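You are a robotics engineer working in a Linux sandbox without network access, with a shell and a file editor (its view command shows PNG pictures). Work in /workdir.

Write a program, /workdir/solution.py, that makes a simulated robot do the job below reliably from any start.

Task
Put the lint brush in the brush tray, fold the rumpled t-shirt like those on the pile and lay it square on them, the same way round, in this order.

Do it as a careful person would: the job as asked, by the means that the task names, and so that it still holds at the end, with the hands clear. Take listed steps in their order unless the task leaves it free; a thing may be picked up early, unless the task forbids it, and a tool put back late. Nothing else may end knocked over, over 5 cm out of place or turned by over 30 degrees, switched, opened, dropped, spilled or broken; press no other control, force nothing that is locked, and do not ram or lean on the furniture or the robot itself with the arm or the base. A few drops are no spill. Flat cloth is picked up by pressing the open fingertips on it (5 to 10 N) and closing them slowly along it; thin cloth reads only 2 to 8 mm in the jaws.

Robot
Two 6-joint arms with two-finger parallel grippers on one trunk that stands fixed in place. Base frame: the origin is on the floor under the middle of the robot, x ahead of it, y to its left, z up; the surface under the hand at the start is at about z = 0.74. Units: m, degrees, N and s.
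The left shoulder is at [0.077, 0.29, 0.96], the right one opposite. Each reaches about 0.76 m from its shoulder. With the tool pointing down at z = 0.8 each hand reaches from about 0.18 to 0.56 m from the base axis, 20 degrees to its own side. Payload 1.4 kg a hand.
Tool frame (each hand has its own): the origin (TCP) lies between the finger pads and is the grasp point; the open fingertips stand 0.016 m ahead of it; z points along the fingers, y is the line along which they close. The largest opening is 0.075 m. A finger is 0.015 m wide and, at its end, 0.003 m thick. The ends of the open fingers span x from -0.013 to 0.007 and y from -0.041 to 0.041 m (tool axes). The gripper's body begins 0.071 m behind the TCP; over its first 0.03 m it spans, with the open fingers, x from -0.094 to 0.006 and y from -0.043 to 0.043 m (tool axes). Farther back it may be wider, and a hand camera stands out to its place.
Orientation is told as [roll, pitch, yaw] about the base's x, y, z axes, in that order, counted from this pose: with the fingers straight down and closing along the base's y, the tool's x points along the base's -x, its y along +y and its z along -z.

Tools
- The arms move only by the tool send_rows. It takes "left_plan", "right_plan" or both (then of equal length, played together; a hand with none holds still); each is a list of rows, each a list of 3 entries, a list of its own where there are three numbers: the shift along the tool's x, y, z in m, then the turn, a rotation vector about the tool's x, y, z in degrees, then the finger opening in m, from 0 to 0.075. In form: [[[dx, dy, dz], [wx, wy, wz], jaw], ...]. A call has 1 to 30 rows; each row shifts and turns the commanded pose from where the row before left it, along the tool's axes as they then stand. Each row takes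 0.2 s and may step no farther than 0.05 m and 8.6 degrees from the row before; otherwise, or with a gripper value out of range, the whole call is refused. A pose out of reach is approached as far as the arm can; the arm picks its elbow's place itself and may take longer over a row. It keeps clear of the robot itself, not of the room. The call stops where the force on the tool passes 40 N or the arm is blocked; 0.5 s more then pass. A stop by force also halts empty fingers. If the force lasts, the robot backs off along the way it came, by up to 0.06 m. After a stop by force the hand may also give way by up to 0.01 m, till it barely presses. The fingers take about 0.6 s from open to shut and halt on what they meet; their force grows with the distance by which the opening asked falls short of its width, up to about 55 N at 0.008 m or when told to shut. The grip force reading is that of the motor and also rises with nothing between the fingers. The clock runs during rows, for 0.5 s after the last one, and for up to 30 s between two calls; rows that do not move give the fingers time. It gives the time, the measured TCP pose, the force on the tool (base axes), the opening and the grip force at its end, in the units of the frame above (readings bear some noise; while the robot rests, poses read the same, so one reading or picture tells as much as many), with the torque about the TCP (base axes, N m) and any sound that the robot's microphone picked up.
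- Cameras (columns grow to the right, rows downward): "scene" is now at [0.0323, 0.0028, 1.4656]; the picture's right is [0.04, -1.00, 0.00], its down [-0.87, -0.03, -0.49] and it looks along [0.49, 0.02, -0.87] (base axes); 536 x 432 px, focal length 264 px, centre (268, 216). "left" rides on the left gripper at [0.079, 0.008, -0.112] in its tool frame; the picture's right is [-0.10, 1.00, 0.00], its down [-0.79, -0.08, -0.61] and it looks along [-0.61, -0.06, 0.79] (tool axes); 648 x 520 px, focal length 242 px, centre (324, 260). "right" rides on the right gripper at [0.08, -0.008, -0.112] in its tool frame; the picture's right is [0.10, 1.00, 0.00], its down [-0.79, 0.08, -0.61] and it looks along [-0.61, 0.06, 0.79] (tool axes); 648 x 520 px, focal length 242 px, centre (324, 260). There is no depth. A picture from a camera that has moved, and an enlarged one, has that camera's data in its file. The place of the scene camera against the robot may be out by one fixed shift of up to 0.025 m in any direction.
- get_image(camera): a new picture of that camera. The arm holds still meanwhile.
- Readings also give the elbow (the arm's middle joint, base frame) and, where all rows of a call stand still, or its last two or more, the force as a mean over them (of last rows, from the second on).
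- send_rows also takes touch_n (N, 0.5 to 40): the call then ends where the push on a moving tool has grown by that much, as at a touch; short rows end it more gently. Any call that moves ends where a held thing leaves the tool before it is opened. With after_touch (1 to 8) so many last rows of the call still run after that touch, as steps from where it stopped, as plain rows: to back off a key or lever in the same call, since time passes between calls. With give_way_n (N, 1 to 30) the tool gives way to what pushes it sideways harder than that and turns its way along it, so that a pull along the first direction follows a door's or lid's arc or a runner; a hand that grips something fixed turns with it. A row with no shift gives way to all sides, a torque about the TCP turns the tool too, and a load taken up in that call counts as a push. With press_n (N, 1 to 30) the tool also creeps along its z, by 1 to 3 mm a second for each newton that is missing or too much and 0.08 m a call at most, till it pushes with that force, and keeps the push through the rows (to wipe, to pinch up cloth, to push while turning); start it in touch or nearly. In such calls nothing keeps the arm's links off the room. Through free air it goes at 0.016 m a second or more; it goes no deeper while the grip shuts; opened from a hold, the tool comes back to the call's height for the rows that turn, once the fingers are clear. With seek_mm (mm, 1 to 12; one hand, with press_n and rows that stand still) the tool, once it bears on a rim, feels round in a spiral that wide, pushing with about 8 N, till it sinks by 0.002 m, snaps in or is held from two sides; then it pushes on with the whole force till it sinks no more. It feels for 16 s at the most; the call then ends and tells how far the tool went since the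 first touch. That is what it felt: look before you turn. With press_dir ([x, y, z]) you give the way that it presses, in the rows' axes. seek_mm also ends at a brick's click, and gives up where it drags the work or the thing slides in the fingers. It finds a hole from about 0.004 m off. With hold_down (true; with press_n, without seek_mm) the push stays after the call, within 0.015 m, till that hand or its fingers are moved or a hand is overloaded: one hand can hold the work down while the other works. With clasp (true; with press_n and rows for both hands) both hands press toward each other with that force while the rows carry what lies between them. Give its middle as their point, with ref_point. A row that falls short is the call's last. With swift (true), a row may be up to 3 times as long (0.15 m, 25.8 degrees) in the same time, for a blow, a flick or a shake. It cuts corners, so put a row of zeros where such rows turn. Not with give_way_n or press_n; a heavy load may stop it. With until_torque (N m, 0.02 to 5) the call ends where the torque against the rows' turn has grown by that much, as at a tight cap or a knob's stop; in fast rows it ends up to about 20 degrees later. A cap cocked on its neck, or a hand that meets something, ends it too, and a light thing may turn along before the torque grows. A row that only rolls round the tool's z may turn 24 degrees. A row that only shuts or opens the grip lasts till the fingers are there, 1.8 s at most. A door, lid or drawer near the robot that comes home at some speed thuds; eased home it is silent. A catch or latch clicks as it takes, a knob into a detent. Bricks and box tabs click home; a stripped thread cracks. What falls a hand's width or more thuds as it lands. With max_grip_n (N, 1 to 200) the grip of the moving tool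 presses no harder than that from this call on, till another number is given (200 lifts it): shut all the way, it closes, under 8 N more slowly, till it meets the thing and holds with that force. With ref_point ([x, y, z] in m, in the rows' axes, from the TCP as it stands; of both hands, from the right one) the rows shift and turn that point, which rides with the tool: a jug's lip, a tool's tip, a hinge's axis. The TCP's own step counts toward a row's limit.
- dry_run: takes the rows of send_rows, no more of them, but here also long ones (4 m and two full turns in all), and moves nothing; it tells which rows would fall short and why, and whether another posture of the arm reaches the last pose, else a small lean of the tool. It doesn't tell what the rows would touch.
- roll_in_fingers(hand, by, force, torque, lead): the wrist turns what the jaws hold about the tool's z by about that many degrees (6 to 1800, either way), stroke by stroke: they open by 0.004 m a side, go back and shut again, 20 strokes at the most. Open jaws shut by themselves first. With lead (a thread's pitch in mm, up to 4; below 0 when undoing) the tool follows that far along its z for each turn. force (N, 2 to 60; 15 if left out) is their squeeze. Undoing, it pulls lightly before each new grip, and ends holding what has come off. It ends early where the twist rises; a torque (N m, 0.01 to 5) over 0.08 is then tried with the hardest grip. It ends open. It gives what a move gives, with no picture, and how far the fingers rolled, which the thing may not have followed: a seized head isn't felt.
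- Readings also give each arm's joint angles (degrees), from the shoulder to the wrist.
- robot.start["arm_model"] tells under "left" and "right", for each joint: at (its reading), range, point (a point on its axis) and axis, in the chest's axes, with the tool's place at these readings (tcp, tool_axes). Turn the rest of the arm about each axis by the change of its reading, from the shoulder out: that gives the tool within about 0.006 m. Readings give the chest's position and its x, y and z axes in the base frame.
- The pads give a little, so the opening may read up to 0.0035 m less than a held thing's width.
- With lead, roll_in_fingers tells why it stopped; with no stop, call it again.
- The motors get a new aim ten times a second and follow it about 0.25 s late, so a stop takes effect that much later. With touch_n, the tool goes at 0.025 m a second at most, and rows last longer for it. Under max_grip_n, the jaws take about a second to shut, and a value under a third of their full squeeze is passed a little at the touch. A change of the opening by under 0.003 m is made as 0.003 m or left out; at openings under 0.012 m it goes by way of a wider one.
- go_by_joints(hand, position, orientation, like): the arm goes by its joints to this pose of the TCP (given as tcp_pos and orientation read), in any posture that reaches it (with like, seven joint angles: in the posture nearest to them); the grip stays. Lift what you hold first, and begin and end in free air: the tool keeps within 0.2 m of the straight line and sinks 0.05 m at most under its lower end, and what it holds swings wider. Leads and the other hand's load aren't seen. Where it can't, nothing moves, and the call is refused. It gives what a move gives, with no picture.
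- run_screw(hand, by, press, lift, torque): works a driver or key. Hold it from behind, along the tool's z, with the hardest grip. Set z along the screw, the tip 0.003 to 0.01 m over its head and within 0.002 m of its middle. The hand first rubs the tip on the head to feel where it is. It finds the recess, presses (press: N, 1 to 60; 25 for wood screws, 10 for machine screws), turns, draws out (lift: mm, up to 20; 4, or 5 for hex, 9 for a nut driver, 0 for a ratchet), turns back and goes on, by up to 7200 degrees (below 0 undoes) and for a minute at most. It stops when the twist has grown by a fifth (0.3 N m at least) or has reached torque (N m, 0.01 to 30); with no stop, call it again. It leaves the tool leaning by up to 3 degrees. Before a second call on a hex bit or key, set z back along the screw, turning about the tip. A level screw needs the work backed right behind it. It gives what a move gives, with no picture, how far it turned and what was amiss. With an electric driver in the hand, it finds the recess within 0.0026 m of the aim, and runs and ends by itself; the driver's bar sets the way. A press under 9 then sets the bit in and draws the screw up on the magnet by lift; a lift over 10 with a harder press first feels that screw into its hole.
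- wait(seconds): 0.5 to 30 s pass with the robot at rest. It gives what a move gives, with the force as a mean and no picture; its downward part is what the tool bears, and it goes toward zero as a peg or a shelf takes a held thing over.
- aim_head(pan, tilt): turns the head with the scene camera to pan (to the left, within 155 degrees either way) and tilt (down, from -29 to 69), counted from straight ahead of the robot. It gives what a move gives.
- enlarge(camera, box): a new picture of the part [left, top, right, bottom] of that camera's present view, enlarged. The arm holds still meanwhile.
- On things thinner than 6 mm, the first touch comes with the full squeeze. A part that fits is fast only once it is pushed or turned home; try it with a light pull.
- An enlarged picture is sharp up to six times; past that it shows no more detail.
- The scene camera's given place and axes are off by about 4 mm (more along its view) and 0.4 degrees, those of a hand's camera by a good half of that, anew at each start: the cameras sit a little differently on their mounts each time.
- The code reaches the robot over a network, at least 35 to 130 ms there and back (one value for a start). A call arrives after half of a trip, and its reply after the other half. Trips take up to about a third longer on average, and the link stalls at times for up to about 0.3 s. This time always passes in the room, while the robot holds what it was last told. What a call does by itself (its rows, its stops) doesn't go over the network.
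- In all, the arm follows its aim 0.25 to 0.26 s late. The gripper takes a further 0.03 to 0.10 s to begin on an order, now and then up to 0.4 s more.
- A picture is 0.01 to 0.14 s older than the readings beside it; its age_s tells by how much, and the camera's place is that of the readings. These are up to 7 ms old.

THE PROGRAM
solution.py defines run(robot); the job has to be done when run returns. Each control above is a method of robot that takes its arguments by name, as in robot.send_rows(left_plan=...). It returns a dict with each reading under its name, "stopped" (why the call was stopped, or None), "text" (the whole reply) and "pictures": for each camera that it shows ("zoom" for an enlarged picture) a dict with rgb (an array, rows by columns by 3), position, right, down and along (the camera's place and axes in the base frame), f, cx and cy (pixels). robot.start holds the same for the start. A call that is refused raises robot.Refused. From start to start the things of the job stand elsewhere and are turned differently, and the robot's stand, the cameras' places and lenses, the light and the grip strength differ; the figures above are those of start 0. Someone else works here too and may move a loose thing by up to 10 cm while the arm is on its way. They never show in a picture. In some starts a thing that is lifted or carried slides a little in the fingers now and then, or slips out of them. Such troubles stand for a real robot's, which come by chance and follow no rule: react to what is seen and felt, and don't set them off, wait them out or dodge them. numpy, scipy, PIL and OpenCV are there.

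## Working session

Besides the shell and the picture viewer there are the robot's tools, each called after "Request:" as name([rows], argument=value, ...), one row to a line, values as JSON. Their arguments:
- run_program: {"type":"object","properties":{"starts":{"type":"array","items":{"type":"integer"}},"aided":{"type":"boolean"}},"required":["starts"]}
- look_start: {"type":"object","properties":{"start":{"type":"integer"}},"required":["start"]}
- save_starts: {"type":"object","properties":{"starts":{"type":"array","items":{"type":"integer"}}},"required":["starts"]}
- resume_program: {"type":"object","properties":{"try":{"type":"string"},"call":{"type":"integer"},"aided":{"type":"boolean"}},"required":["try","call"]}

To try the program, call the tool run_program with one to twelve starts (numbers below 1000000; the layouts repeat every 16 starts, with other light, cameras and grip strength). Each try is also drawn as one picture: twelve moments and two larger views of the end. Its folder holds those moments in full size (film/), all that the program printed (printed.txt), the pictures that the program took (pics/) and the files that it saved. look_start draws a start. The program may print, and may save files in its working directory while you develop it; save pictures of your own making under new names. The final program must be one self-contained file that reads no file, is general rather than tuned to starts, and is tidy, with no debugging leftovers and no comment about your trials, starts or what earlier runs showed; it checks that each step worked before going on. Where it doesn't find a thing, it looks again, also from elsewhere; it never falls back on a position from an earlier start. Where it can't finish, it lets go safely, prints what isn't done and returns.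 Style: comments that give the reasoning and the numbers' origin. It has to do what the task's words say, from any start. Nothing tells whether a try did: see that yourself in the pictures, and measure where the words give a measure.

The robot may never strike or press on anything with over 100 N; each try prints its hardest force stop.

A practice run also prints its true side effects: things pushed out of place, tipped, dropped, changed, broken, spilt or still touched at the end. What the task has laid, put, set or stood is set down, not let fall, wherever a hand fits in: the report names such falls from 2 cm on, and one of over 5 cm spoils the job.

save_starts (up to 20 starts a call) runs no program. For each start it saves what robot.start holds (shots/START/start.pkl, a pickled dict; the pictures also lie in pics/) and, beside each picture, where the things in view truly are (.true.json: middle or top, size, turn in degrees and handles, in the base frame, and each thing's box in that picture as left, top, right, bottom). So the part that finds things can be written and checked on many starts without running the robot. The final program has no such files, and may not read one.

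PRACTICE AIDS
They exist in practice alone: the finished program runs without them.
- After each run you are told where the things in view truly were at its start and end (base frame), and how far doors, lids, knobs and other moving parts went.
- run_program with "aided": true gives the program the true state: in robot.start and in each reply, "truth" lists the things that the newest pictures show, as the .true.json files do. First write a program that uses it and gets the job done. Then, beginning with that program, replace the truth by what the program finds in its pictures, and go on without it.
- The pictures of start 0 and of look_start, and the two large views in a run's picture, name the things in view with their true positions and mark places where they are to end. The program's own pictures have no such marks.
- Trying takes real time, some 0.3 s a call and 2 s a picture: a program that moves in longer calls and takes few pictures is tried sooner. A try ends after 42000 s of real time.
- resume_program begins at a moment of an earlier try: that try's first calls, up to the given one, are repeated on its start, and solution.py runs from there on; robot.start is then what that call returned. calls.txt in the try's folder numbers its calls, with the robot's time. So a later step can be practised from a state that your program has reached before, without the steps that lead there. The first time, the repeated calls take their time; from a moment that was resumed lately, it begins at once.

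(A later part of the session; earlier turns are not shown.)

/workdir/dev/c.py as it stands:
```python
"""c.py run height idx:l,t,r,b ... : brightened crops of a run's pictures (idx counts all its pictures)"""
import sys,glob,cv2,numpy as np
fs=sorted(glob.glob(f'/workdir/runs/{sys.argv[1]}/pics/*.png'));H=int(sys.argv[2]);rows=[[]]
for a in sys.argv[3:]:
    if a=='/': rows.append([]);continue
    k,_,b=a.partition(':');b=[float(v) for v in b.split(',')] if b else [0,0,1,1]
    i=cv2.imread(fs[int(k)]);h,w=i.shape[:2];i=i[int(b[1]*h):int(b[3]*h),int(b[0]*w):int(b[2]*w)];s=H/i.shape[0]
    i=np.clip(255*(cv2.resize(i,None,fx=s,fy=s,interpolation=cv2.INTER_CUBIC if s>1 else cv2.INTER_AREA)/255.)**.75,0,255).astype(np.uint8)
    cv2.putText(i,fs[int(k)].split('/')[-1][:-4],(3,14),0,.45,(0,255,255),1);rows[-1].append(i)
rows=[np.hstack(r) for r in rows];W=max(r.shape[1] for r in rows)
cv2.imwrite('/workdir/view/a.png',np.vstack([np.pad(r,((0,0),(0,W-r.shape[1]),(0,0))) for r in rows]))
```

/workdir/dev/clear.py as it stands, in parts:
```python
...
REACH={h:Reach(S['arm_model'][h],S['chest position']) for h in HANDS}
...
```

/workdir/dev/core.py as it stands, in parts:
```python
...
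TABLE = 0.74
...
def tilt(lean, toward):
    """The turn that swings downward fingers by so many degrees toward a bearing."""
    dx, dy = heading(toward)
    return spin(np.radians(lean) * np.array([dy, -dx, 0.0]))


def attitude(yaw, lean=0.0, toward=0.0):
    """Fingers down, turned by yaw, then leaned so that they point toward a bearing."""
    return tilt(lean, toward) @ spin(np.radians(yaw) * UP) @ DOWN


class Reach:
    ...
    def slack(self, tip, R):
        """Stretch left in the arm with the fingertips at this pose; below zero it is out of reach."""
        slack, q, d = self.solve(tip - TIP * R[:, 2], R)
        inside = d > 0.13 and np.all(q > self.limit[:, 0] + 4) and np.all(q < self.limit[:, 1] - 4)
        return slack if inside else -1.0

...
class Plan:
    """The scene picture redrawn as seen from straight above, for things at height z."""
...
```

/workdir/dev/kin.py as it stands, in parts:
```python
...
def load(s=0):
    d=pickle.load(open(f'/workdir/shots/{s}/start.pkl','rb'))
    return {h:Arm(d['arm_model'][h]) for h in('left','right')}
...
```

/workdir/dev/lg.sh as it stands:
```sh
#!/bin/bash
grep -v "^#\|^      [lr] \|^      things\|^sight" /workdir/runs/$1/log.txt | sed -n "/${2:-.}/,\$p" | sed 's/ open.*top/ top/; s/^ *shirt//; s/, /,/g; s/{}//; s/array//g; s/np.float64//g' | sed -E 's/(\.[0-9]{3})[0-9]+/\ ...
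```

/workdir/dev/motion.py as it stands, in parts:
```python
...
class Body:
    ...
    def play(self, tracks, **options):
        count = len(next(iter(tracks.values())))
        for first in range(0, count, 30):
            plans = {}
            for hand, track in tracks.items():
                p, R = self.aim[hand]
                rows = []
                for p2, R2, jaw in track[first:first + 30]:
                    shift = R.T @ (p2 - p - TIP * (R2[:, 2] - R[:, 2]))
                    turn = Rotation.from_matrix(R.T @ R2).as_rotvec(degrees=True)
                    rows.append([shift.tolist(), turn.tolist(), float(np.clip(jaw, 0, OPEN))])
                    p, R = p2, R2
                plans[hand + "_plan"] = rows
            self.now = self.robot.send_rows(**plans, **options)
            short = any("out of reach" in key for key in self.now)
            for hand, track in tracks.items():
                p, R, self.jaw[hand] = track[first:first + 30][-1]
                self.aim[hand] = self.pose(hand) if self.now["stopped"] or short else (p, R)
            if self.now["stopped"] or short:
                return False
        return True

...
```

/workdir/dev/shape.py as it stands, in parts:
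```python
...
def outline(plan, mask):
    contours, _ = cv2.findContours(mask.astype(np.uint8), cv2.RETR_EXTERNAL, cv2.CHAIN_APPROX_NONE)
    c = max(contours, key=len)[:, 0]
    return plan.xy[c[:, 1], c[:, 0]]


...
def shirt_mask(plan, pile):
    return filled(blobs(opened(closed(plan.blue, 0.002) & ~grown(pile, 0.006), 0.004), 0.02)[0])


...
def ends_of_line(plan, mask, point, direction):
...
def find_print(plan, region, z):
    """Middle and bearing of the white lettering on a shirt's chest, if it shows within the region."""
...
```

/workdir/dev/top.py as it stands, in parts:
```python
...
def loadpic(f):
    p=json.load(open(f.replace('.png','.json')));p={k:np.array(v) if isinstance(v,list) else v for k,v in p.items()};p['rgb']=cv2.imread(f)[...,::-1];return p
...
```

View /workdir/view/a.png

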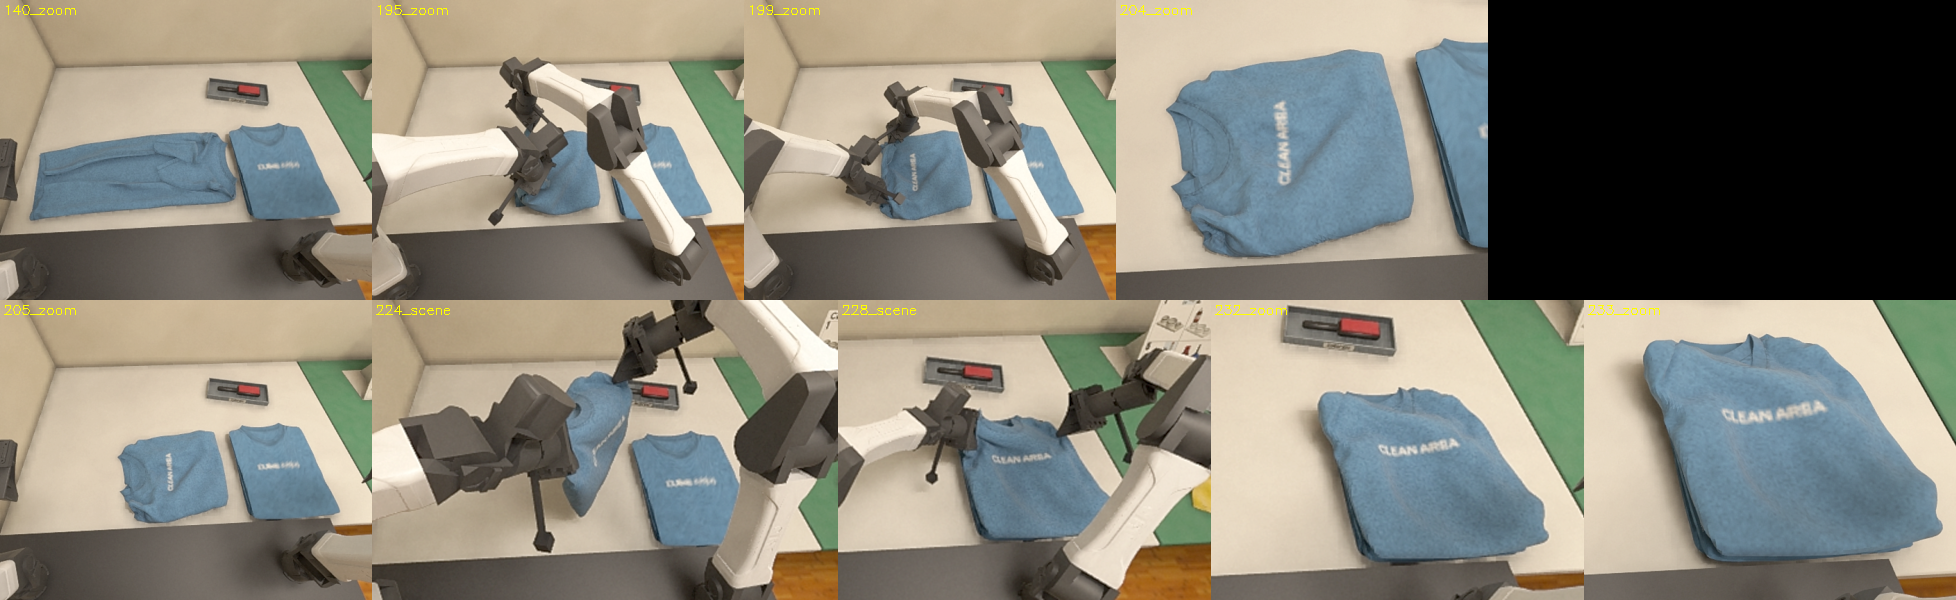

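```bash
cd /workdir; sed -n '/^packet/,$p' runs/052_start4/log.txt | grep -v "things\|shirt" | sed 's/send_rows//; s/_plan//g; s/real=[0-9]*//' | cut -c1-170; python3 dev/c.py 052_start4 400 18:.35,.2,1,.9 14; python3 - <<'E'
import cv2,numpy as np
a=cv2.imread('/workdir/view/a.png')
f=[cv2.imread(f'/workdir/runs/052_start4/film/{n}.png') for n in ('08_309s','09_314s')]
f=[cv2.resize(i,None,fx=400/i.shape[0],fy=400/i.shape[0]) for i in f]
cv2.imwrite('/workdir/view/a.png',np.hstack([a]+f))
E
```

```text
packet 2.5 (array([0.19750315, 0.03092904]), array([0.50420819, 0.04438327])) hang 0.255 band 0.113 wide 0.33
#61  {'left': 24, 'right': 24} t=292.6 
      l [0.2289, 0.0353, 0.8217] [-18.8, 33.3, 59.4] F [2.2, 1.1, 3.5] w 0.075 g 0.0
      r [0.4969, 0.0366, 0.8116] [23.1, -39.8, 66.6] F [-13.2, -6.9, 0.1] w 0.0579 g 0.0
#62 get_image {'camera': 'left'} t=None 
sight left [0.244 0.014] [-0.007 -0.004] 0.019
#63 get_image {'camera': 'right'} t=None 
sight right [0.476 0.048] [-0.002  0.017] 0.039
#64  {'left': 2, 'right': 2} t=293.7 
      l [0.2276, 0.045, 0.7829] [-18.4, 32.9, 60.0] F [0.0, -1.5, 4.4] w 0.075 g 0.0
      r [0.5016, 0.0346, 0.7899] [22.5, -40.2, 67.0] F [-0.5, -0.1, 2.5] w 0.0579 g 0.0
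#65  {'right': 1} t=294.4 
      r [0.4967, 0.0272, 0.774] [23.5, -39.2, 66.2] F [3.7, 2.9, 1.0] w 0.0579 g 0.1
#66  {'right': 1} t=295.2 
      r [0.4983, 0.0281, 0.7793] [23.3, -39.4, 66.3] F [-6.6, -2.4, -1.1] w 0.0579 g 0.0
#67  {'left': 2, 'right': 2} t=296.3  STOP stopped in row 2 (left hand): the force on the tool passed its limit at 40 N (the readings are from after the stop); the comman
      l [0.2262, 0.0456, 0.7742] [-17.9, 33.3, 60.2] F [-0.8, 0.3, 0.8] w 0.075 g 0.0
      r [0.4986, 0.029, 0.7744] [23.4, -39.5, 66.3] F [0.3, 0.1, -1.1] w 0.0579 g 0.0
#68  {'left': 7, 'right': 7, 'press_n': 6, 'press_dir': [0.05777329545320848, -0.03288868558079952, 0.9977878435284946], 'max_grip_n': 35} t=298.2 
      l [0.2425, 0.0346, 0.7724] [-16.4, 34.1, 60.7] F [-2.2, 0.2, 2.8] w 0.0543 g 0.4
      r [0.4947, 0.0412, 0.7713] [20.6, -41.0, 66.6] F [9.2, -0.2, 2.5] w 0.045 g 0.1
#69  {'left': 3, 'right': 3} t=299.4 
      l [0.2438, 0.0333, 0.772] [-19.0, 33.5, 59.4] F [2.0, 0.7, 2.4] w 0.0336 g 0.5
      r [0.48, 0.048, 0.7692] [19.0, -41.8, 67.9] F [7.6, -1.8, 3.7] w 0.0297 g 0.0
#70  {'left': 3, 'right': 3} t=300.6 
      l [0.2457, 0.0318, 0.7725] [-20.6, 33.5, 58.7] F [0.7, 1.1, 4.1] w 0.015 g 4.8
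      r [0.4645, 0.0565, 0.77] [20.9, -42.2, 67.3] F [-0.5, -3.3, 5.3] w 0.0135 g 2.5
#71  {'left': 3, 'right': 3} t=302.6 
      l [0.2464, 0.0297, 0.7738] [-21.4, 34.0, 58.2] F [0.4, 1.5, 4.4] w 0.0096 g 31.7
      r [0.4619, 0.0593, 0.7708] [21.8, -42.8, 67.3] F [2.7, -0.2, 3.4] w 0.0042 g 31.6
#72  {'left': 2, 'right': 2} t=304.1 
      l [0.2367, 0.0375, 0.8304] [-17.5, 33.1, 60.5] F [-0.7, 0.2, -3.1] w 0.0093 g 32.8
      r [0.4445, 0.0499, 0.8085] [25.2, -38.8, 65.2] F [0.2, -0.2, -3.3] w 0.0042 g 31.1
pinched left deep 0.0553 of 0.05 width 0.0093
pinched right deep 0.0436 of 0.0285 width 0.0042
carry 0.22338745840997795 [ 0.19134519 -0.4034054 ] [ 0.43041392 -0.40158045]
#73  {'left': 10, 'right': 10} t=306.7 
      l [0.2609, -0.0284, 0.961] [-11.6, -16.1, 38.2] F [-1.7, 3.8, -4.6] w 0.009 g 32.3
      r [0.4869, -0.0595, 0.9588] [8.5, -48.1, 80.1] F [5.5, 2.2, 0.2] w 0.0039 g 31.0
#74 enlarge {'camera': 'scene', 'box': [95, 133, 479, 321]} t=None 
#75 get_image {'camera': 'left'} t=None 
#76 get_image {'camera': 'right'} t=None 
#77  {'left': 6, 'right': 6} t=309.1 
      l [0.2687, -0.041, 1.0532] [-38.0, -32.4, 12.3] F [1.7, -4.3, 1.2] w 0.0087 g 34.5
      r [0.4799, -0.1546, 1.0636] [18.1, -53.7, 57.2] F [3.8, -0.3, 1.8] w 0.0039 g 30.5
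#78 get_image {'camera': 'scene'} t=None 
#79  {'left': 21, 'right': 21} t=313.9 
      l [0.1894, -0.2731, 1.0692] [-66.2, -32.9, -13.5] F [-2.4, 4.8, -2.7] w 0.0084 g 33.0
      r [0.1879, -0.5086, 1.0966] [-8.7, -28.0, -7.9] F [0.4, 5.1, -5.5] w 0.0039 g 30.0
#80 get_image {'camera': 'scene'} t=None 
#81  {'left': 17, 'right': 17} t=318.0 
      l [0.4142, -0.2815, 0.8223] [-46.6, -40.6, -15.7] F [-6.8, 5.4, 1.5] w 0.0084 g 33.8
      r [0.4269, -0.5248, 0.8348] [21.0, -23.1, 4.9] F [-6.8, 6.8, -0.6] w 0.0039 g 29.4
#82 get_image {'camera': 'scene'} t=None 
#83  {'left': 8, 'right': 8} t=320.4 
      l [0.4141, -0.2174, 0.8885] [-45.5, -40.6, -14.0] F [5.0, -7.0, -1.1] w 0.0294 g 0.1
      r [0.4153, -0.5636, 0.9232] [20.1, -23.2, 5.9] F [2.9, -1.3, 0.7] w 0.0297 g 0.2
#84  {'left': 7, 'right': 7} t=322.4 
      l [0.3494, -0.077, 0.939] [-8.3, -19.1, -28.1] F [7.5, -7.2, 1.8] w 0.0294 g 0.2
      r [0.3511, -0.5285, 0.9796] [0.4, 0.9, -29.9] F [1.2, -1.7, -2.9] w 0.0297 g 0.1
#85  {'left': 13, 'right': 13} t=325.5 
      l [0.1975, 0.3301, 1.0233] [0.7, -15.6, 0.1] F [1.6, -2.5, -0.9] w 0.0744 g 0.0
      r [0.182, -0.4891, 1.0132] [-0.7, -10.4, -50.1] F [2.9, -2.9, 3.6] w 0.0747 g 0.1
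== state done after call 85
#86 enlarge {'camera': 'scene', 'box': [95, 133, 479, 321]} t=None 
#87 enlarge {'camera': 'scene', 'box': [304, 184, 463, 315]} t=None 
```

View /workdir/view/a.png

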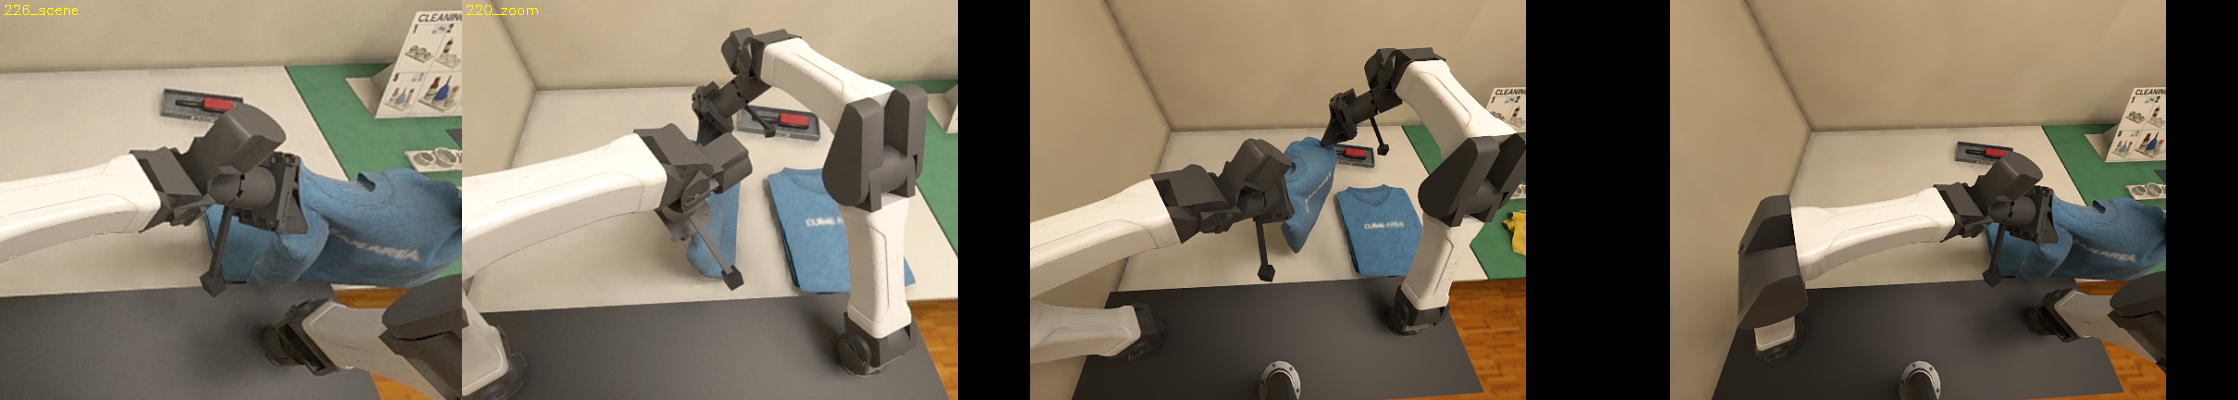

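```bash
cd /workdir; for r in 047 048; do for s in 0 1 2 3 4 5; do echo "== $r $s"; grep "^lay\|^far\|^held\|^strip" runs/${r}_start$s/log.txt | sed "s/'//g; s/array//g; s/np.float64//g; s/: /=/g; s/,//g; s/white.*//" | sed -E 's/(\.[0-9]{3})[0-9]+/\1/g' | cut -c1-190; done; done; cat dev/sim.py dev/fake.py dev/clear.py
```

```text
== 047 0
lay False False {area=0.25 skew=-3.061 wide=0.39 collar=0.092 sleeve=0.071 rough=0.015 turned=-1.124 
lay False False {area=0.262 skew=2.491 wide=0.36 collar=0.143 sleeve=0.09 rough=0.014 turned=1.007 
lay False False {area=0.259 skew=4.05 wide=0.354 collar=0.136 sleeve=0.08 rough=0.015 turned=0.348 
lay True False {area=0.256 skew=2.584 wide=0.355 collar=0.151 sleeve=0.075 rough=0.014 turned=0.608 
lay False False {area=0.248 skew=2.705 wide=0.343 collar=0.145 sleeve=0.07 rough=0.014 turned=1.015 
far [ 0.513 -0.25 ] 93.8 neck 0.145 corner [0.56  0.448] [ 0.658 -0.078]
held {left=(0.039) right=(0.017)}
strip 92.7 [([ 0.229 -0.235]) ([ 0.518  -0.205])] [0.343 0.432] [0.284 0.285 0.281 0.278 0.277 0.275 0.269 0.26 0.249 0.235]
== 047 1
lay False False {area=0.242 skew=-5.416 wide=0.387 collar=0.095 sleeve=0.101 rough=0.012 turned=-1.97 
lay False False {area=0.252 skew=4.7 wide=0.339 collar=0.145 sleeve=0.085 rough=0.01 turned=0.223 
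lay False False {area=0.245 skew=9.229 wide=0.315 collar=0.144 sleeve=0.068 rough=0.013 turned=1.003 
lay False False {area=0.239 skew=4.186 wide=0.333 collar=0.133 sleeve=0.04 rough=0.013 turned=0.155 
lay False False {area=0.234 skew=8.179 wide=0.308 collar=0.144 sleeve=0.053 rough=0.014 turned=1.556 
far [ 0.527 -0.234] 94.3 neck 0.144 corner [0.534 0.452] [ 0.654 -0.052]
held {left=(0.062) right=(0.04)}
strip 94.1 [([ 0.244 -0.225]) ([ 0.539 -0.181])] [0.346 0.438  ] [0.286 0.29 0.282 0.276 0.272 0.27 0.268 0.256 0.235 0.071]
== 047 2
lay False False {area=0.228 skew=-2.745 wide=0.374 collar=0.08 sleeve=0.025 rough=0.014 turned=-2.939 
lay True False {area=0.26 skew=3.742 wide=0.355 collar=0.157 sleeve=0.089 rough=0.011 turned=0.438 
lay False False {area=0.246 skew=2.982 wide=0.338 collar=0.131 sleeve=0.082 rough=0.013 turned=-0.52 
lay True False {area=0.246 skew=3.756 wide=0.336 collar=0.142 sleeve=0.065 rough=0.011 turned=0.114 
lay False False {area=0.242 skew=3.915 wide=0.34 collar=0.13 sleeve=0.084 rough=0.012 turned=-1.06 
far [ 0.499 -0.267] 90.6 neck 0.13 corner [0.582 0.406] [ 0.662 -0.108]
held {left=(0.034) right=(0.012)}
strip 91.6 [([ 0.252 -0.240 ]) ([ 0.511 -0.233])] [0.364 0.408] [0.241 0.253 0.255 0.255 0.259 0.261 0.251 0.247 0.235 0.067]
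== 047 3
lay False False {area=0.255 skew=-4.609 wide=0.377 collar=0.094 sleeve=0.116 rough=0.014 turned=1.193 
lay False False {area=0.25 skew=-12.986 wide=0.433 collar=0.146 sleeve=0.039 rough=0.027 turned=0.658 
lay False False {area=0.206 skew=-8.619 wide=0.318 collar=0.083 sleeve=0.146 rough=0.011 turned=0.693 
== 047 4
lay False False {area=0.247 skew=-4.309 wide=0.403 collar=0.077 sleeve=0.062 rough=0.012 turned=-0.001 
lay True True {area=0.276 skew=3.314 wide=0.37 collar=0.164 sleeve=0.108 rough=0.01 turned=-0.074 
lay False True {area=0.264 skew=3.467 wide=0.357 collar=0.145 sleeve=0.119 rough=0.012 turned=1.419 
far [ 0.517 -0.259] 94.2 neck 0.145 corner [0.574 0.426] [ 0.672 -0.122]
held {left=(0.034) right=(0.041)}
strip 93.1 [([ 0.251 -0.249]) ([ 0.518 -0.227])] [0.348 0.422] [0.256 0.26 0.263 0.265 0.265 0.265 0.262 0.256 0.245 0.239]
== 047 5
lay False False {area=0.246 skew=-0.085 wide=0.372 collar=0.126 sleeve=0.029 rough=0.018 turned=0.913 
lay True False {area=0.246 skew=-12.629 wide=0.434 collar=0.185 sleeve=0.044 rough=0.017 turned=-0.991 
lay False False {area=0.184 skew=-10.873 wide=0.327 collar=0.0 sleeve=0.066 rough=0.016 turned=1.544 
== 048 0
lay False False {area=0.247 skew=-3.298 wide=0.384 collar=0.071 sleeve=0.098 rough=0.016 turned=-1.572 
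lay True False {area=0.267 skew=3.322 wide=0.363 collar=0.166 sleeve=0.069 rough=0.013 turned=0.086 
lay False False {area=0.25 skew=4.723 wide=0.345 collar=0.116 sleeve=0.058 rough=0.016 turned=0.027 
lay True False {area=0.245 skew=3.033 wide=0.359 collar=0.139 sleeve=0.023 rough=0.016 turned=0.852 
lay False False {area=0.24 skew=5.003 wide=0.349 collar=0.14 sleeve=0.017 rough=0.019 turned=0.675 
far [ 0.519 -0.246] 92.1 neck 0.14 corner [0.584 0.428] [ 0.594 -0.176]
held {left=(0.030) right=(0.060)}
== 048 1
lay False False {area=0.251 skew=-2.954 wide=0.392 collar=0.089 sleeve=0.087 rough=0.011 turned=-0.325 
lay True False {area=0.26 skew=7.164 wide=0.338 collar=0.171 sleeve=0.087 rough=0.01 turned=1.421 
lay False False {area=0.24 skew=5.342 wide=0.316 collar=0.143 sleeve=0.078 rough=0.011 turned=-0.247 
lay True False {area=0.236 skew=6.856 wide=0.321 collar=0.145 sleeve=-0.017 rough=0.011 turned=-0.05 
lay False False {area=0.226 skew=4.67 wide=0.307 collar=0.132 sleeve=0.014 rough=0.013 turned=0.559 
far [ 0.52  -0.243] 91.3 neck 0.132 corner [0.552 0.43 ] [ 0.61  -0.146]
held {left=(0.046) right=(0.054)}
== 048 2
lay False False {area=0.237 skew=-2.093 wide=0.377 collar=0.079 sleeve=0.054 rough=0.013 turned=-1.238 
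lay True True {area=0.26 skew=3.729 wide=0.349 collar=0.16 sleeve=0.077 rough=0.01 turned=-0.036 
lay False False {area=0.244 skew=5.09 wide=0.349 collar=0.141 sleeve=0.047 rough=0.013 turned=0.245 
lay True False {area=0.257 skew=2.485 wide=0.375 collar=0.146 sleeve=0.056 rough=0.011 turned=-1.02 
lay False True {area=0.252 skew=4.909 wide=0.336 collar=0.156 sleeve=0.096 rough=0.014 turned=0.498 
far [ 0.53  -0.259] 92.5 neck 0.156 corner [0.576 0.422] [ 0.68  -0.108]
held {left=(0.029) right=(0.047)}
strip 93.1 [([ 0.264 -0.237]) ([ 0.544  -0.229])] [0.369 0.416] [0.261 0.269 0.274 0.276 0.277 0.271 0.274 0.258 0.249 0.233]
== 048 3
lay False False {area=0.258 skew=-2.095 wide=0.367 collar=0.1 sleeve=0.104 rough=0.013 turned=-0.206 
lay True False {area=0.254 skew=7.318 wide=0.295 collar=0.15 sleeve=0.098 rough=0.012 turned=0.951 
lay False True {area=0.248 skew=5.073 wide=0.34 collar=0.132 sleeve=0.077 rough=0.014 turned=0.088 
far [ 0.511 -0.248] 90.8 neck 0.132 corner [0.582 0.434] [ 0.668 -0.088]
held {left=(0.032) right=(0.042)}
strip 89.2 [([ 0.243 -0.229]) ([ 0.504 -0.224 ])] [0.382 0.436 ] [0.255 0.261 0.269 0.272 0.273 0.277 0.277 0.277 0.271 0.249]
== 048 4
lay False False {area=0.244 skew=-0.331 wide=0.38 collar=0.102 sleeve=0.054 rough=0.022 turned=-0.181 
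lay True True {area=0.264 skew=4.909 wide=0.352 collar=0.155 sleeve=0.09 rough=0.01 turned=-0.464 
lay False True {area=0.258 skew=3.083 wide=0.354 collar=0.15 sleeve=0.099 rough=0.011 turned=1.004 
far [ 0.528 -0.257] 93.0 neck 0.15 corner [0.586 0.438] [ 0.678 -0.112]
held {left=(0.028) right=(0.034)}
strip 93.5 [([ 0.252 -0.241]) ([ 0.542 -0.211])] [0.357 0.430] [0.274 0.284 0.283 0.279 0.278 0.272 0.265 0.261 0.25 0.241]
== 048 5
lay False False {area=0.258 skew=0.991 wide=0.376 collar=0.121 sleeve=0.058 rough=0.015 turned=0.339 
lay True False {area=0.257 skew=4.829 wide=0.352 collar=0.167 sleeve=0.048 rough=0.011 turned=0.677 
lay False False {area=0.237 skew=6.832 wide=0.328 collar=0.128 sleeve=-0.023 rough=0.013 turned=0.309 
lay True False {area=0.248 skew=4.941 wide=0.365 collar=0.151 sleeve=-0.017 rough=0.011 turned=0.485 
lay False False {area=0.237 skew=3.45 wide=0.346 collar=0.138 sleeve=-0.025 rough=0.012 turned=0.179 
far [ 0.532 -0.247] 91.3 neck 0.138 corner [0.602 0.426] [ 0.602 -0.186]
held {left=(0.018) right=(0.061)}
import sys,os;sys.path.insert(0,'/workdir/dev')
import fake,cloth,dbg,shape,motion
from cloth import *
from top import loadpic
os.makedirs('/tmp/f_start0',exist_ok=True)
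import pickle
ST=pickle.load(open('/workdir/runs/048_start4/state_strip.pkl','rb'));base=dict(ST['view']);base['position']=np.array(base['position'])
def paint(poly):
    """the start picture with the shirt replaced by a polygon"""
    p=dict(base);im=p['rgb'].copy();q=dict(p,position=p['position']+[.004,.001,-.013])
    P=lambda pts:np.round(project(q,[(x,y,.745) for x,y in pts])).astype(np.int32)
    cv2.fillPoly(im,[P([(.19,.49),(.9,.49),(.9,-.18),(.63,-.25),(.19,-.25)])],[200,185,165]);cv2.fillPoly(im,[P([(x+.012,y) for x,y in poly])],[65,105,145]);p['rgb']=im;return p
DOWNP=[(.215,.435),(.6,.435),(.6,.05),(.66,.02),(.72,-.08),(.5,-.2),(.44,-.225),(.43,-.21),(.36,-.2),(.29,-.21),(.278,-.225),(.215,-.205)]
STRIP=[(.215,.435),(.5,.435),(.5,-.205),(.44,-.225),(.43,-.21),(.36,-.2),(.29,-.21),(.278,-.225),(.215,-.205)]
PLEAT=[(.23,.135),(.51,.135)]+STRIP[2:]
PACK=[(.215,.135),(.5,.135)]+STRIP[2:]
class F(fake.Fake):
    cur=base
    def enlarge(s,**k): return {'pictures':{'zoom':s.cur}}
os.chdir('/tmp/f_start0');f=F([]);r=dbg.Spy(f);b=Body(r);b.face_table();b.park();b.view=base
cloth.sight=lambda plan,near,pile,guess:(guess,0)
g0=Body.glance
def glance(self,hand,xy,z=.745,size=.12):
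    p=g0(self,hand,xy,z,size);p.blue[:]=False;return p
Body.glance=glance
pile=ST['pile'];print(pile.middle,pile.length,pile.width,pile.yaw)
def stage(n,fn,poly=None,**k):
    print('--',n,'from call',f.t)
    if poly: f.cur=paint(poly)
    return fn(b,pile,**k)
UP1=[(.215,.44),(.6,.435),(.59,.05),(.63,.04),(.69,-.06),(.5,-.19),(.44,-.225),(.43,-.21),(.36,-.2),(.29,-.21),(.278,-.225),(.215,-.205)]
if __name__=='__main__':
    stage('spread',spread);stage('turn',turn_over,UP1);stage('far',fold_far,DOWNP);s=stage('pleat',pleat,STRIP);stage('hem',fold_hem,PLEAT,strip=s);stage('stack',stack,PACK);print(f.now['clock'])
"""dry run of the solution against saved pictures: checks code paths and reach"""
import sys,pickle,glob,numpy as np,os
from top import loadpic
from core import *
from clear import clearance
class Fake:
    Refused=RuntimeError
    def __init__(s,zooms):
        s.start=pickle.load(open('/workdir/shots/1/start.pkl','rb'));s.now=dict(s.start);s.now.pop('pictures');s.zooms=list(zooms);s.t=0
        s.reach={h:Reach(s.start['arm_model'][h],s.start['chest position']) for h in HANDS}
    def send_rows(s,**kw):
        r=dict(s.now);pose={h:(np.array(r[h+'_tcp_pos']),Rotation.from_euler('xyz',r[h+'_orientation'],degrees=True).as_matrix()@DOWN) for h in HANDS}
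        n=max(len(v) for k,v in kw.items() if k.endswith('_plan'));worst=(1,'');bad=None
        for i in range(n):
            for h in HANDS:
                if h+'_plan' not in kw: continue
                d,w,j=kw[h+'_plan'][i];p,R=pose[h];k=3 if kw.get('swift') else 1
                assert np.linalg.norm(d)<=.05*k and np.linalg.norm(w)<=8.6*k,(d,w)
                p=p+R@d;R=R@spin(np.radians(w));pose[h]=p,R
                sl,q,dd=s.reach[h].solve(p,R)
                if sl<.001 or dd<.1 or (np.abs(q-[0,90,0])>[87,87,117]).any(): bad=(h,i,np.round(p,3),round(sl,3),np.round(q),round(dd,2))
                r[h+'_tcp_pos']=list(np.round(p,5));r[h+'_orientation']=list(Rotation.from_matrix(R@DOWN).as_euler('xyz',degrees=True));r[h+'_width']=max(j,.004)
            c=clearance(pose,.035)
            if c[0]<worst[0]: worst=(round(c[0],3),c[1],i,[np.round(pose[h][0],2).tolist() for h in HANDS])
        if bad: print('UNREACH call',s.t,*bad)
        if worst[0]<.015: print('CLOSE call',s.t,*worst)
        s.t+=1;r['clock']=round(r['clock']+.2*n+.6,1);s.now=r;return r
    def aim_head(s,**k): return s.now
    def get_image(s,camera): return {'pictures':{camera:s.start['pictures'][camera]}}
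    def enlarge(s,**k): return {'pictures':{'zoom':loadpic(s.zooms.pop(0) if len(s.zooms)>1 else s.zooms[0])}}
if __name__=='__main__':
    os.makedirs('/tmp/f_start0',exist_ok=True);zs=[os.path.abspath(z) for z in sys.argv[1:]];os.chdir('/tmp/f_start0')
    import runpy
    runpy.run_path('/workdir/solution.py')['run'](Fake(zs))
"""capsule model of the arms: clearance between them, to the wall, platform and table"""
import pickle,numpy as np
from core import *
S=pickle.load(open('/workdir/shots/1/start.pkl','rb'))
REACH={h:Reach(S['arm_model'][h],S['chest position']) for h in HANDS}
def parts(h,tcp,R):
    r=REACH[h];wrist=tcp-R@r.tool;out=at(unit(wrist[:2]-r.base),0);z=R[:,2];u=unit([z@out,z[2]])
    v=np.array([np.linalg.norm(wrist[:2]-r.base),wrist[2]])-r.neck*u-r.shoulder;d=np.linalg.norm(v)
    a=np.arccos(np.clip((d*d+r.upper**2-r.fore**2)/(2*d*r.upper),-1,1));e=r.shoulder+r.upper*heading(bearing(v)+np.degrees(a))
    P=lambda q:at(r.base,q[1])+out*q[0]
    T=lambda *q:tcp+R@np.array(q)
    segs={'base':(at(r.base,.89),P(r.shoulder),.05),'upper':(P(r.shoulder),P(e),.045),'fore':(P(e),P(r.shoulder+v),.045),'neck':(P(r.shoulder+v),wrist,.04),
          'hand':(wrist,T(-.044,0,-.105),.036),'rail':(T(-.044,-.025,-.09),T(-.044,.025,-.09),.03),'rail2':(T(-.075,0,-.086),T(-.01,0,-.086),.02),'cam':(T(-.02,0,-.125),T(.08,0,-.115),.018),'finger':(T(-.04,0,-.07),T(0,0,.006),.01)}
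    s=np.linspace(0,1,9)[:,None]
    return {k:(a+(b-a)*s,rad) for k,(a,b,rad) in segs.items()}
def clearance(poses,margin=0):
    P={h:parts(h,*poses[h]) for h in HANDS};out=[]
    for k,(a,ra) in P['left'].items():
        for m,(b,rb) in P['right'].items(): out.append((np.linalg.norm(a[:,None]-b,axis=2).min()-ra-rb-margin-(.02 if margin and 'upper' in (k,m) else 0),f'L{k}-R{m}'))
    for h in HANDS:
        out.append((room(poses[h][0]+TIP*poses[h][1][:,2],poses[h][1])+.008,h+' platform'))
        for k,(a,r) in P[h].items():
            out.append((.495-a[:,1].max()-r+.015,f'{h} {k}-wall'))
            if k!='finger':
                top=np.where((a[:,1]<-.24)&(a[:,0]<.56),.78,.74);out.append(((a[:,2]-top).min()-r+.015,f'{h} {k}-table'))
            if k not in('base','upper'): out.append((np.linalg.norm(a[:,:2]-[0,0],axis=1).min()-r-.04,f'{h} {k}-post'))
    return min(out)
```

```bash
cd /workdir/dev; cat > /tmp/w.py <<'E'
import sys,glob,re,pickle;sys.path.insert(0,'/workdir/dev')
from top import *
from planQ import *
for d in sorted(sum([glob.glob('/workdir/runs/'+a) for a in sys.argv[1:]],[])):
    txt=open(d+'/log.txt').read();z=sorted(glob.glob(d+'/pics/*zoom.png'),key=lambda f:int(f.split('/')[-1].split('_')[0]))
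    m=re.search(r'== state packet\b',txt)
    if not m: continue
    k=len(re.findall(r'#\d+ enlarge',txt[:m.start()]));pile=pickle.load(open(d+'/state_packet.pkl','rb'))['pile']
    p=loadpic(z[k]);p['position']=p['position']+[.004,.001,-.013];plan=Plan(p,TABLE+.012,WORK);mask=shirt_mask(plan,pile.mask);e=outline(plan,mask)
    print(d[-10:],'y',e[:,1].min().round(3),e[:,1].max().round(3),find_print(plan,mask,TABLE+.025))
    s=np.array([ends_of_line(plan,mask,y*Y,X) for y in np.arange(.06,-.21,-.04)])[...,0]
    print(s.T.round(3),(s[:,1]-s[:,0]).round(3))
print(pile.print,pile.middle,pile.yaw)
E
python3 /tmp/w.py 049* 050* 051* 052*; cd ..; python3 - <<'E'
import sys;sys.path.insert(0,'/workdir/dev')
from clear import *
for h,y in(('left',.406),('right',-.2)):
  for z in(1.32,1.28,1.24,1.18,1.13,1.05):
    o=[]
    for spare in(.045,.02):
      best=max((x,p) for x in np.arange(.5,.9,.005) for p in range(0,121,5) if REACH[h].slack(np.array([x,y,z]),tilt(p,0)@attitude(-20 if h=='left' else 50))>spare)
      o.append((round(best[0],3),best[1]))
    o.append([round(max([0]+[x for x in np.arange(.4,.9,.005) if REACH[h].slack(np.array([x,y,z]),tilt(p,0)@attitude(-20 if h=='left' else 50))>.03]),3) for p in (40,60,75,90)])
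    print(h,z,str(o).replace('np.float64',''))
E
```

```text
049_start4 y -0.212 0.156 (array([ 0.35905594, -0.01871283]), -179.70630622802074, 0.13545965576171876)
[[0.227 0.229 0.239 0.247 0.247 0.247 0.247]
 [0.5   0.51  0.518 0.516 0.516 0.524 0.542]] [0.273 0.281 0.279 0.269 0.269 0.277 0.295]
050_start4 y -0.232 0.124 (array([ 0.3253443 , -0.10136295]), -173.09572576516334, 0.13150965881347657)
[[0.235 0.195 0.183 0.181 0.181 0.181 0.195]
 [0.48  0.482 0.488 0.492 0.49  0.494 0.5  ]] [0.245 0.287 0.305 0.311 0.309 0.313 0.305]
051_start4 y -0.238 0.13 (array([ 0.35904468, -0.04784547]), -177.97822026406868, 0.13151951599121095)
[[0.231 0.213 0.209 0.211 0.217 0.225 0.233]
 [0.514 0.514 0.52  0.52  0.522 0.526 0.532]] [0.283 0.301 0.311 0.309 0.305 0.301 0.299]
052_start4 y -0.218 0.154 (array([ 0.36101907, -0.02558397]), 179.9640405630856, 0.139385986328125)
[[0.201 0.197 0.197 0.207 0.215 0.225 0.233]
 [0.502 0.51  0.514 0.516 0.522 0.53  0.528]] [0.301 0.313 0.317 0.309 0.307 0.305 0.295]
(array([ 0.35581027, -0.39860461]), 91.31293650992949, 0.1426387939453125) [ 0.35925879 -0.40008081] 0.4373640716075897
left 1.32 [((0.7), 120), ((0.73), 120), [0, 0, (0.425), (0.595)]]
left 1.28 [((0.725), 120), ((0.755), 120), [0, 0, (0.535), (0.65)]]
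left 1.24 [((0.745), 120), ((0.77), 120), [0, (0.455), (0.6), (0.69)]]
left 1.18 [((0.765), 120), ((0.795), 115), [0, (0.565), (0.665), (0.735)]]
left 1.13 [((0.78), 115), ((0.805), 120), [(0.485), (0.62), (0.705), (0.765)]]
left 1.05 [((0.795), 110), ((0.82), 110), [(0.57), (0.685), (0.75), (0.795)]]
right 1.32 [((0.69), 120), ((0.72), 120), [0, 0, (0.445), (0.605)]]
right 1.28 [((0.715), 120), ((0.745), 120), [0, 0, (0.545), (0.65)]]
right 1.24 [((0.735), 120), ((0.76), 120), [0, (0.47), (0.605), (0.69)]]
right 1.18 [((0.755), 120), ((0.78), 120), [0, (0.57), (0.67), (0.735)]]
right 1.13 [((0.77), 115), ((0.795), 115), [(0.49), (0.625), (0.71), (0.76)]]
right 1.05 [((0.785), 105), ((0.81), 110), [(0.575), (0.69), (0.75), (0.79)]]
```

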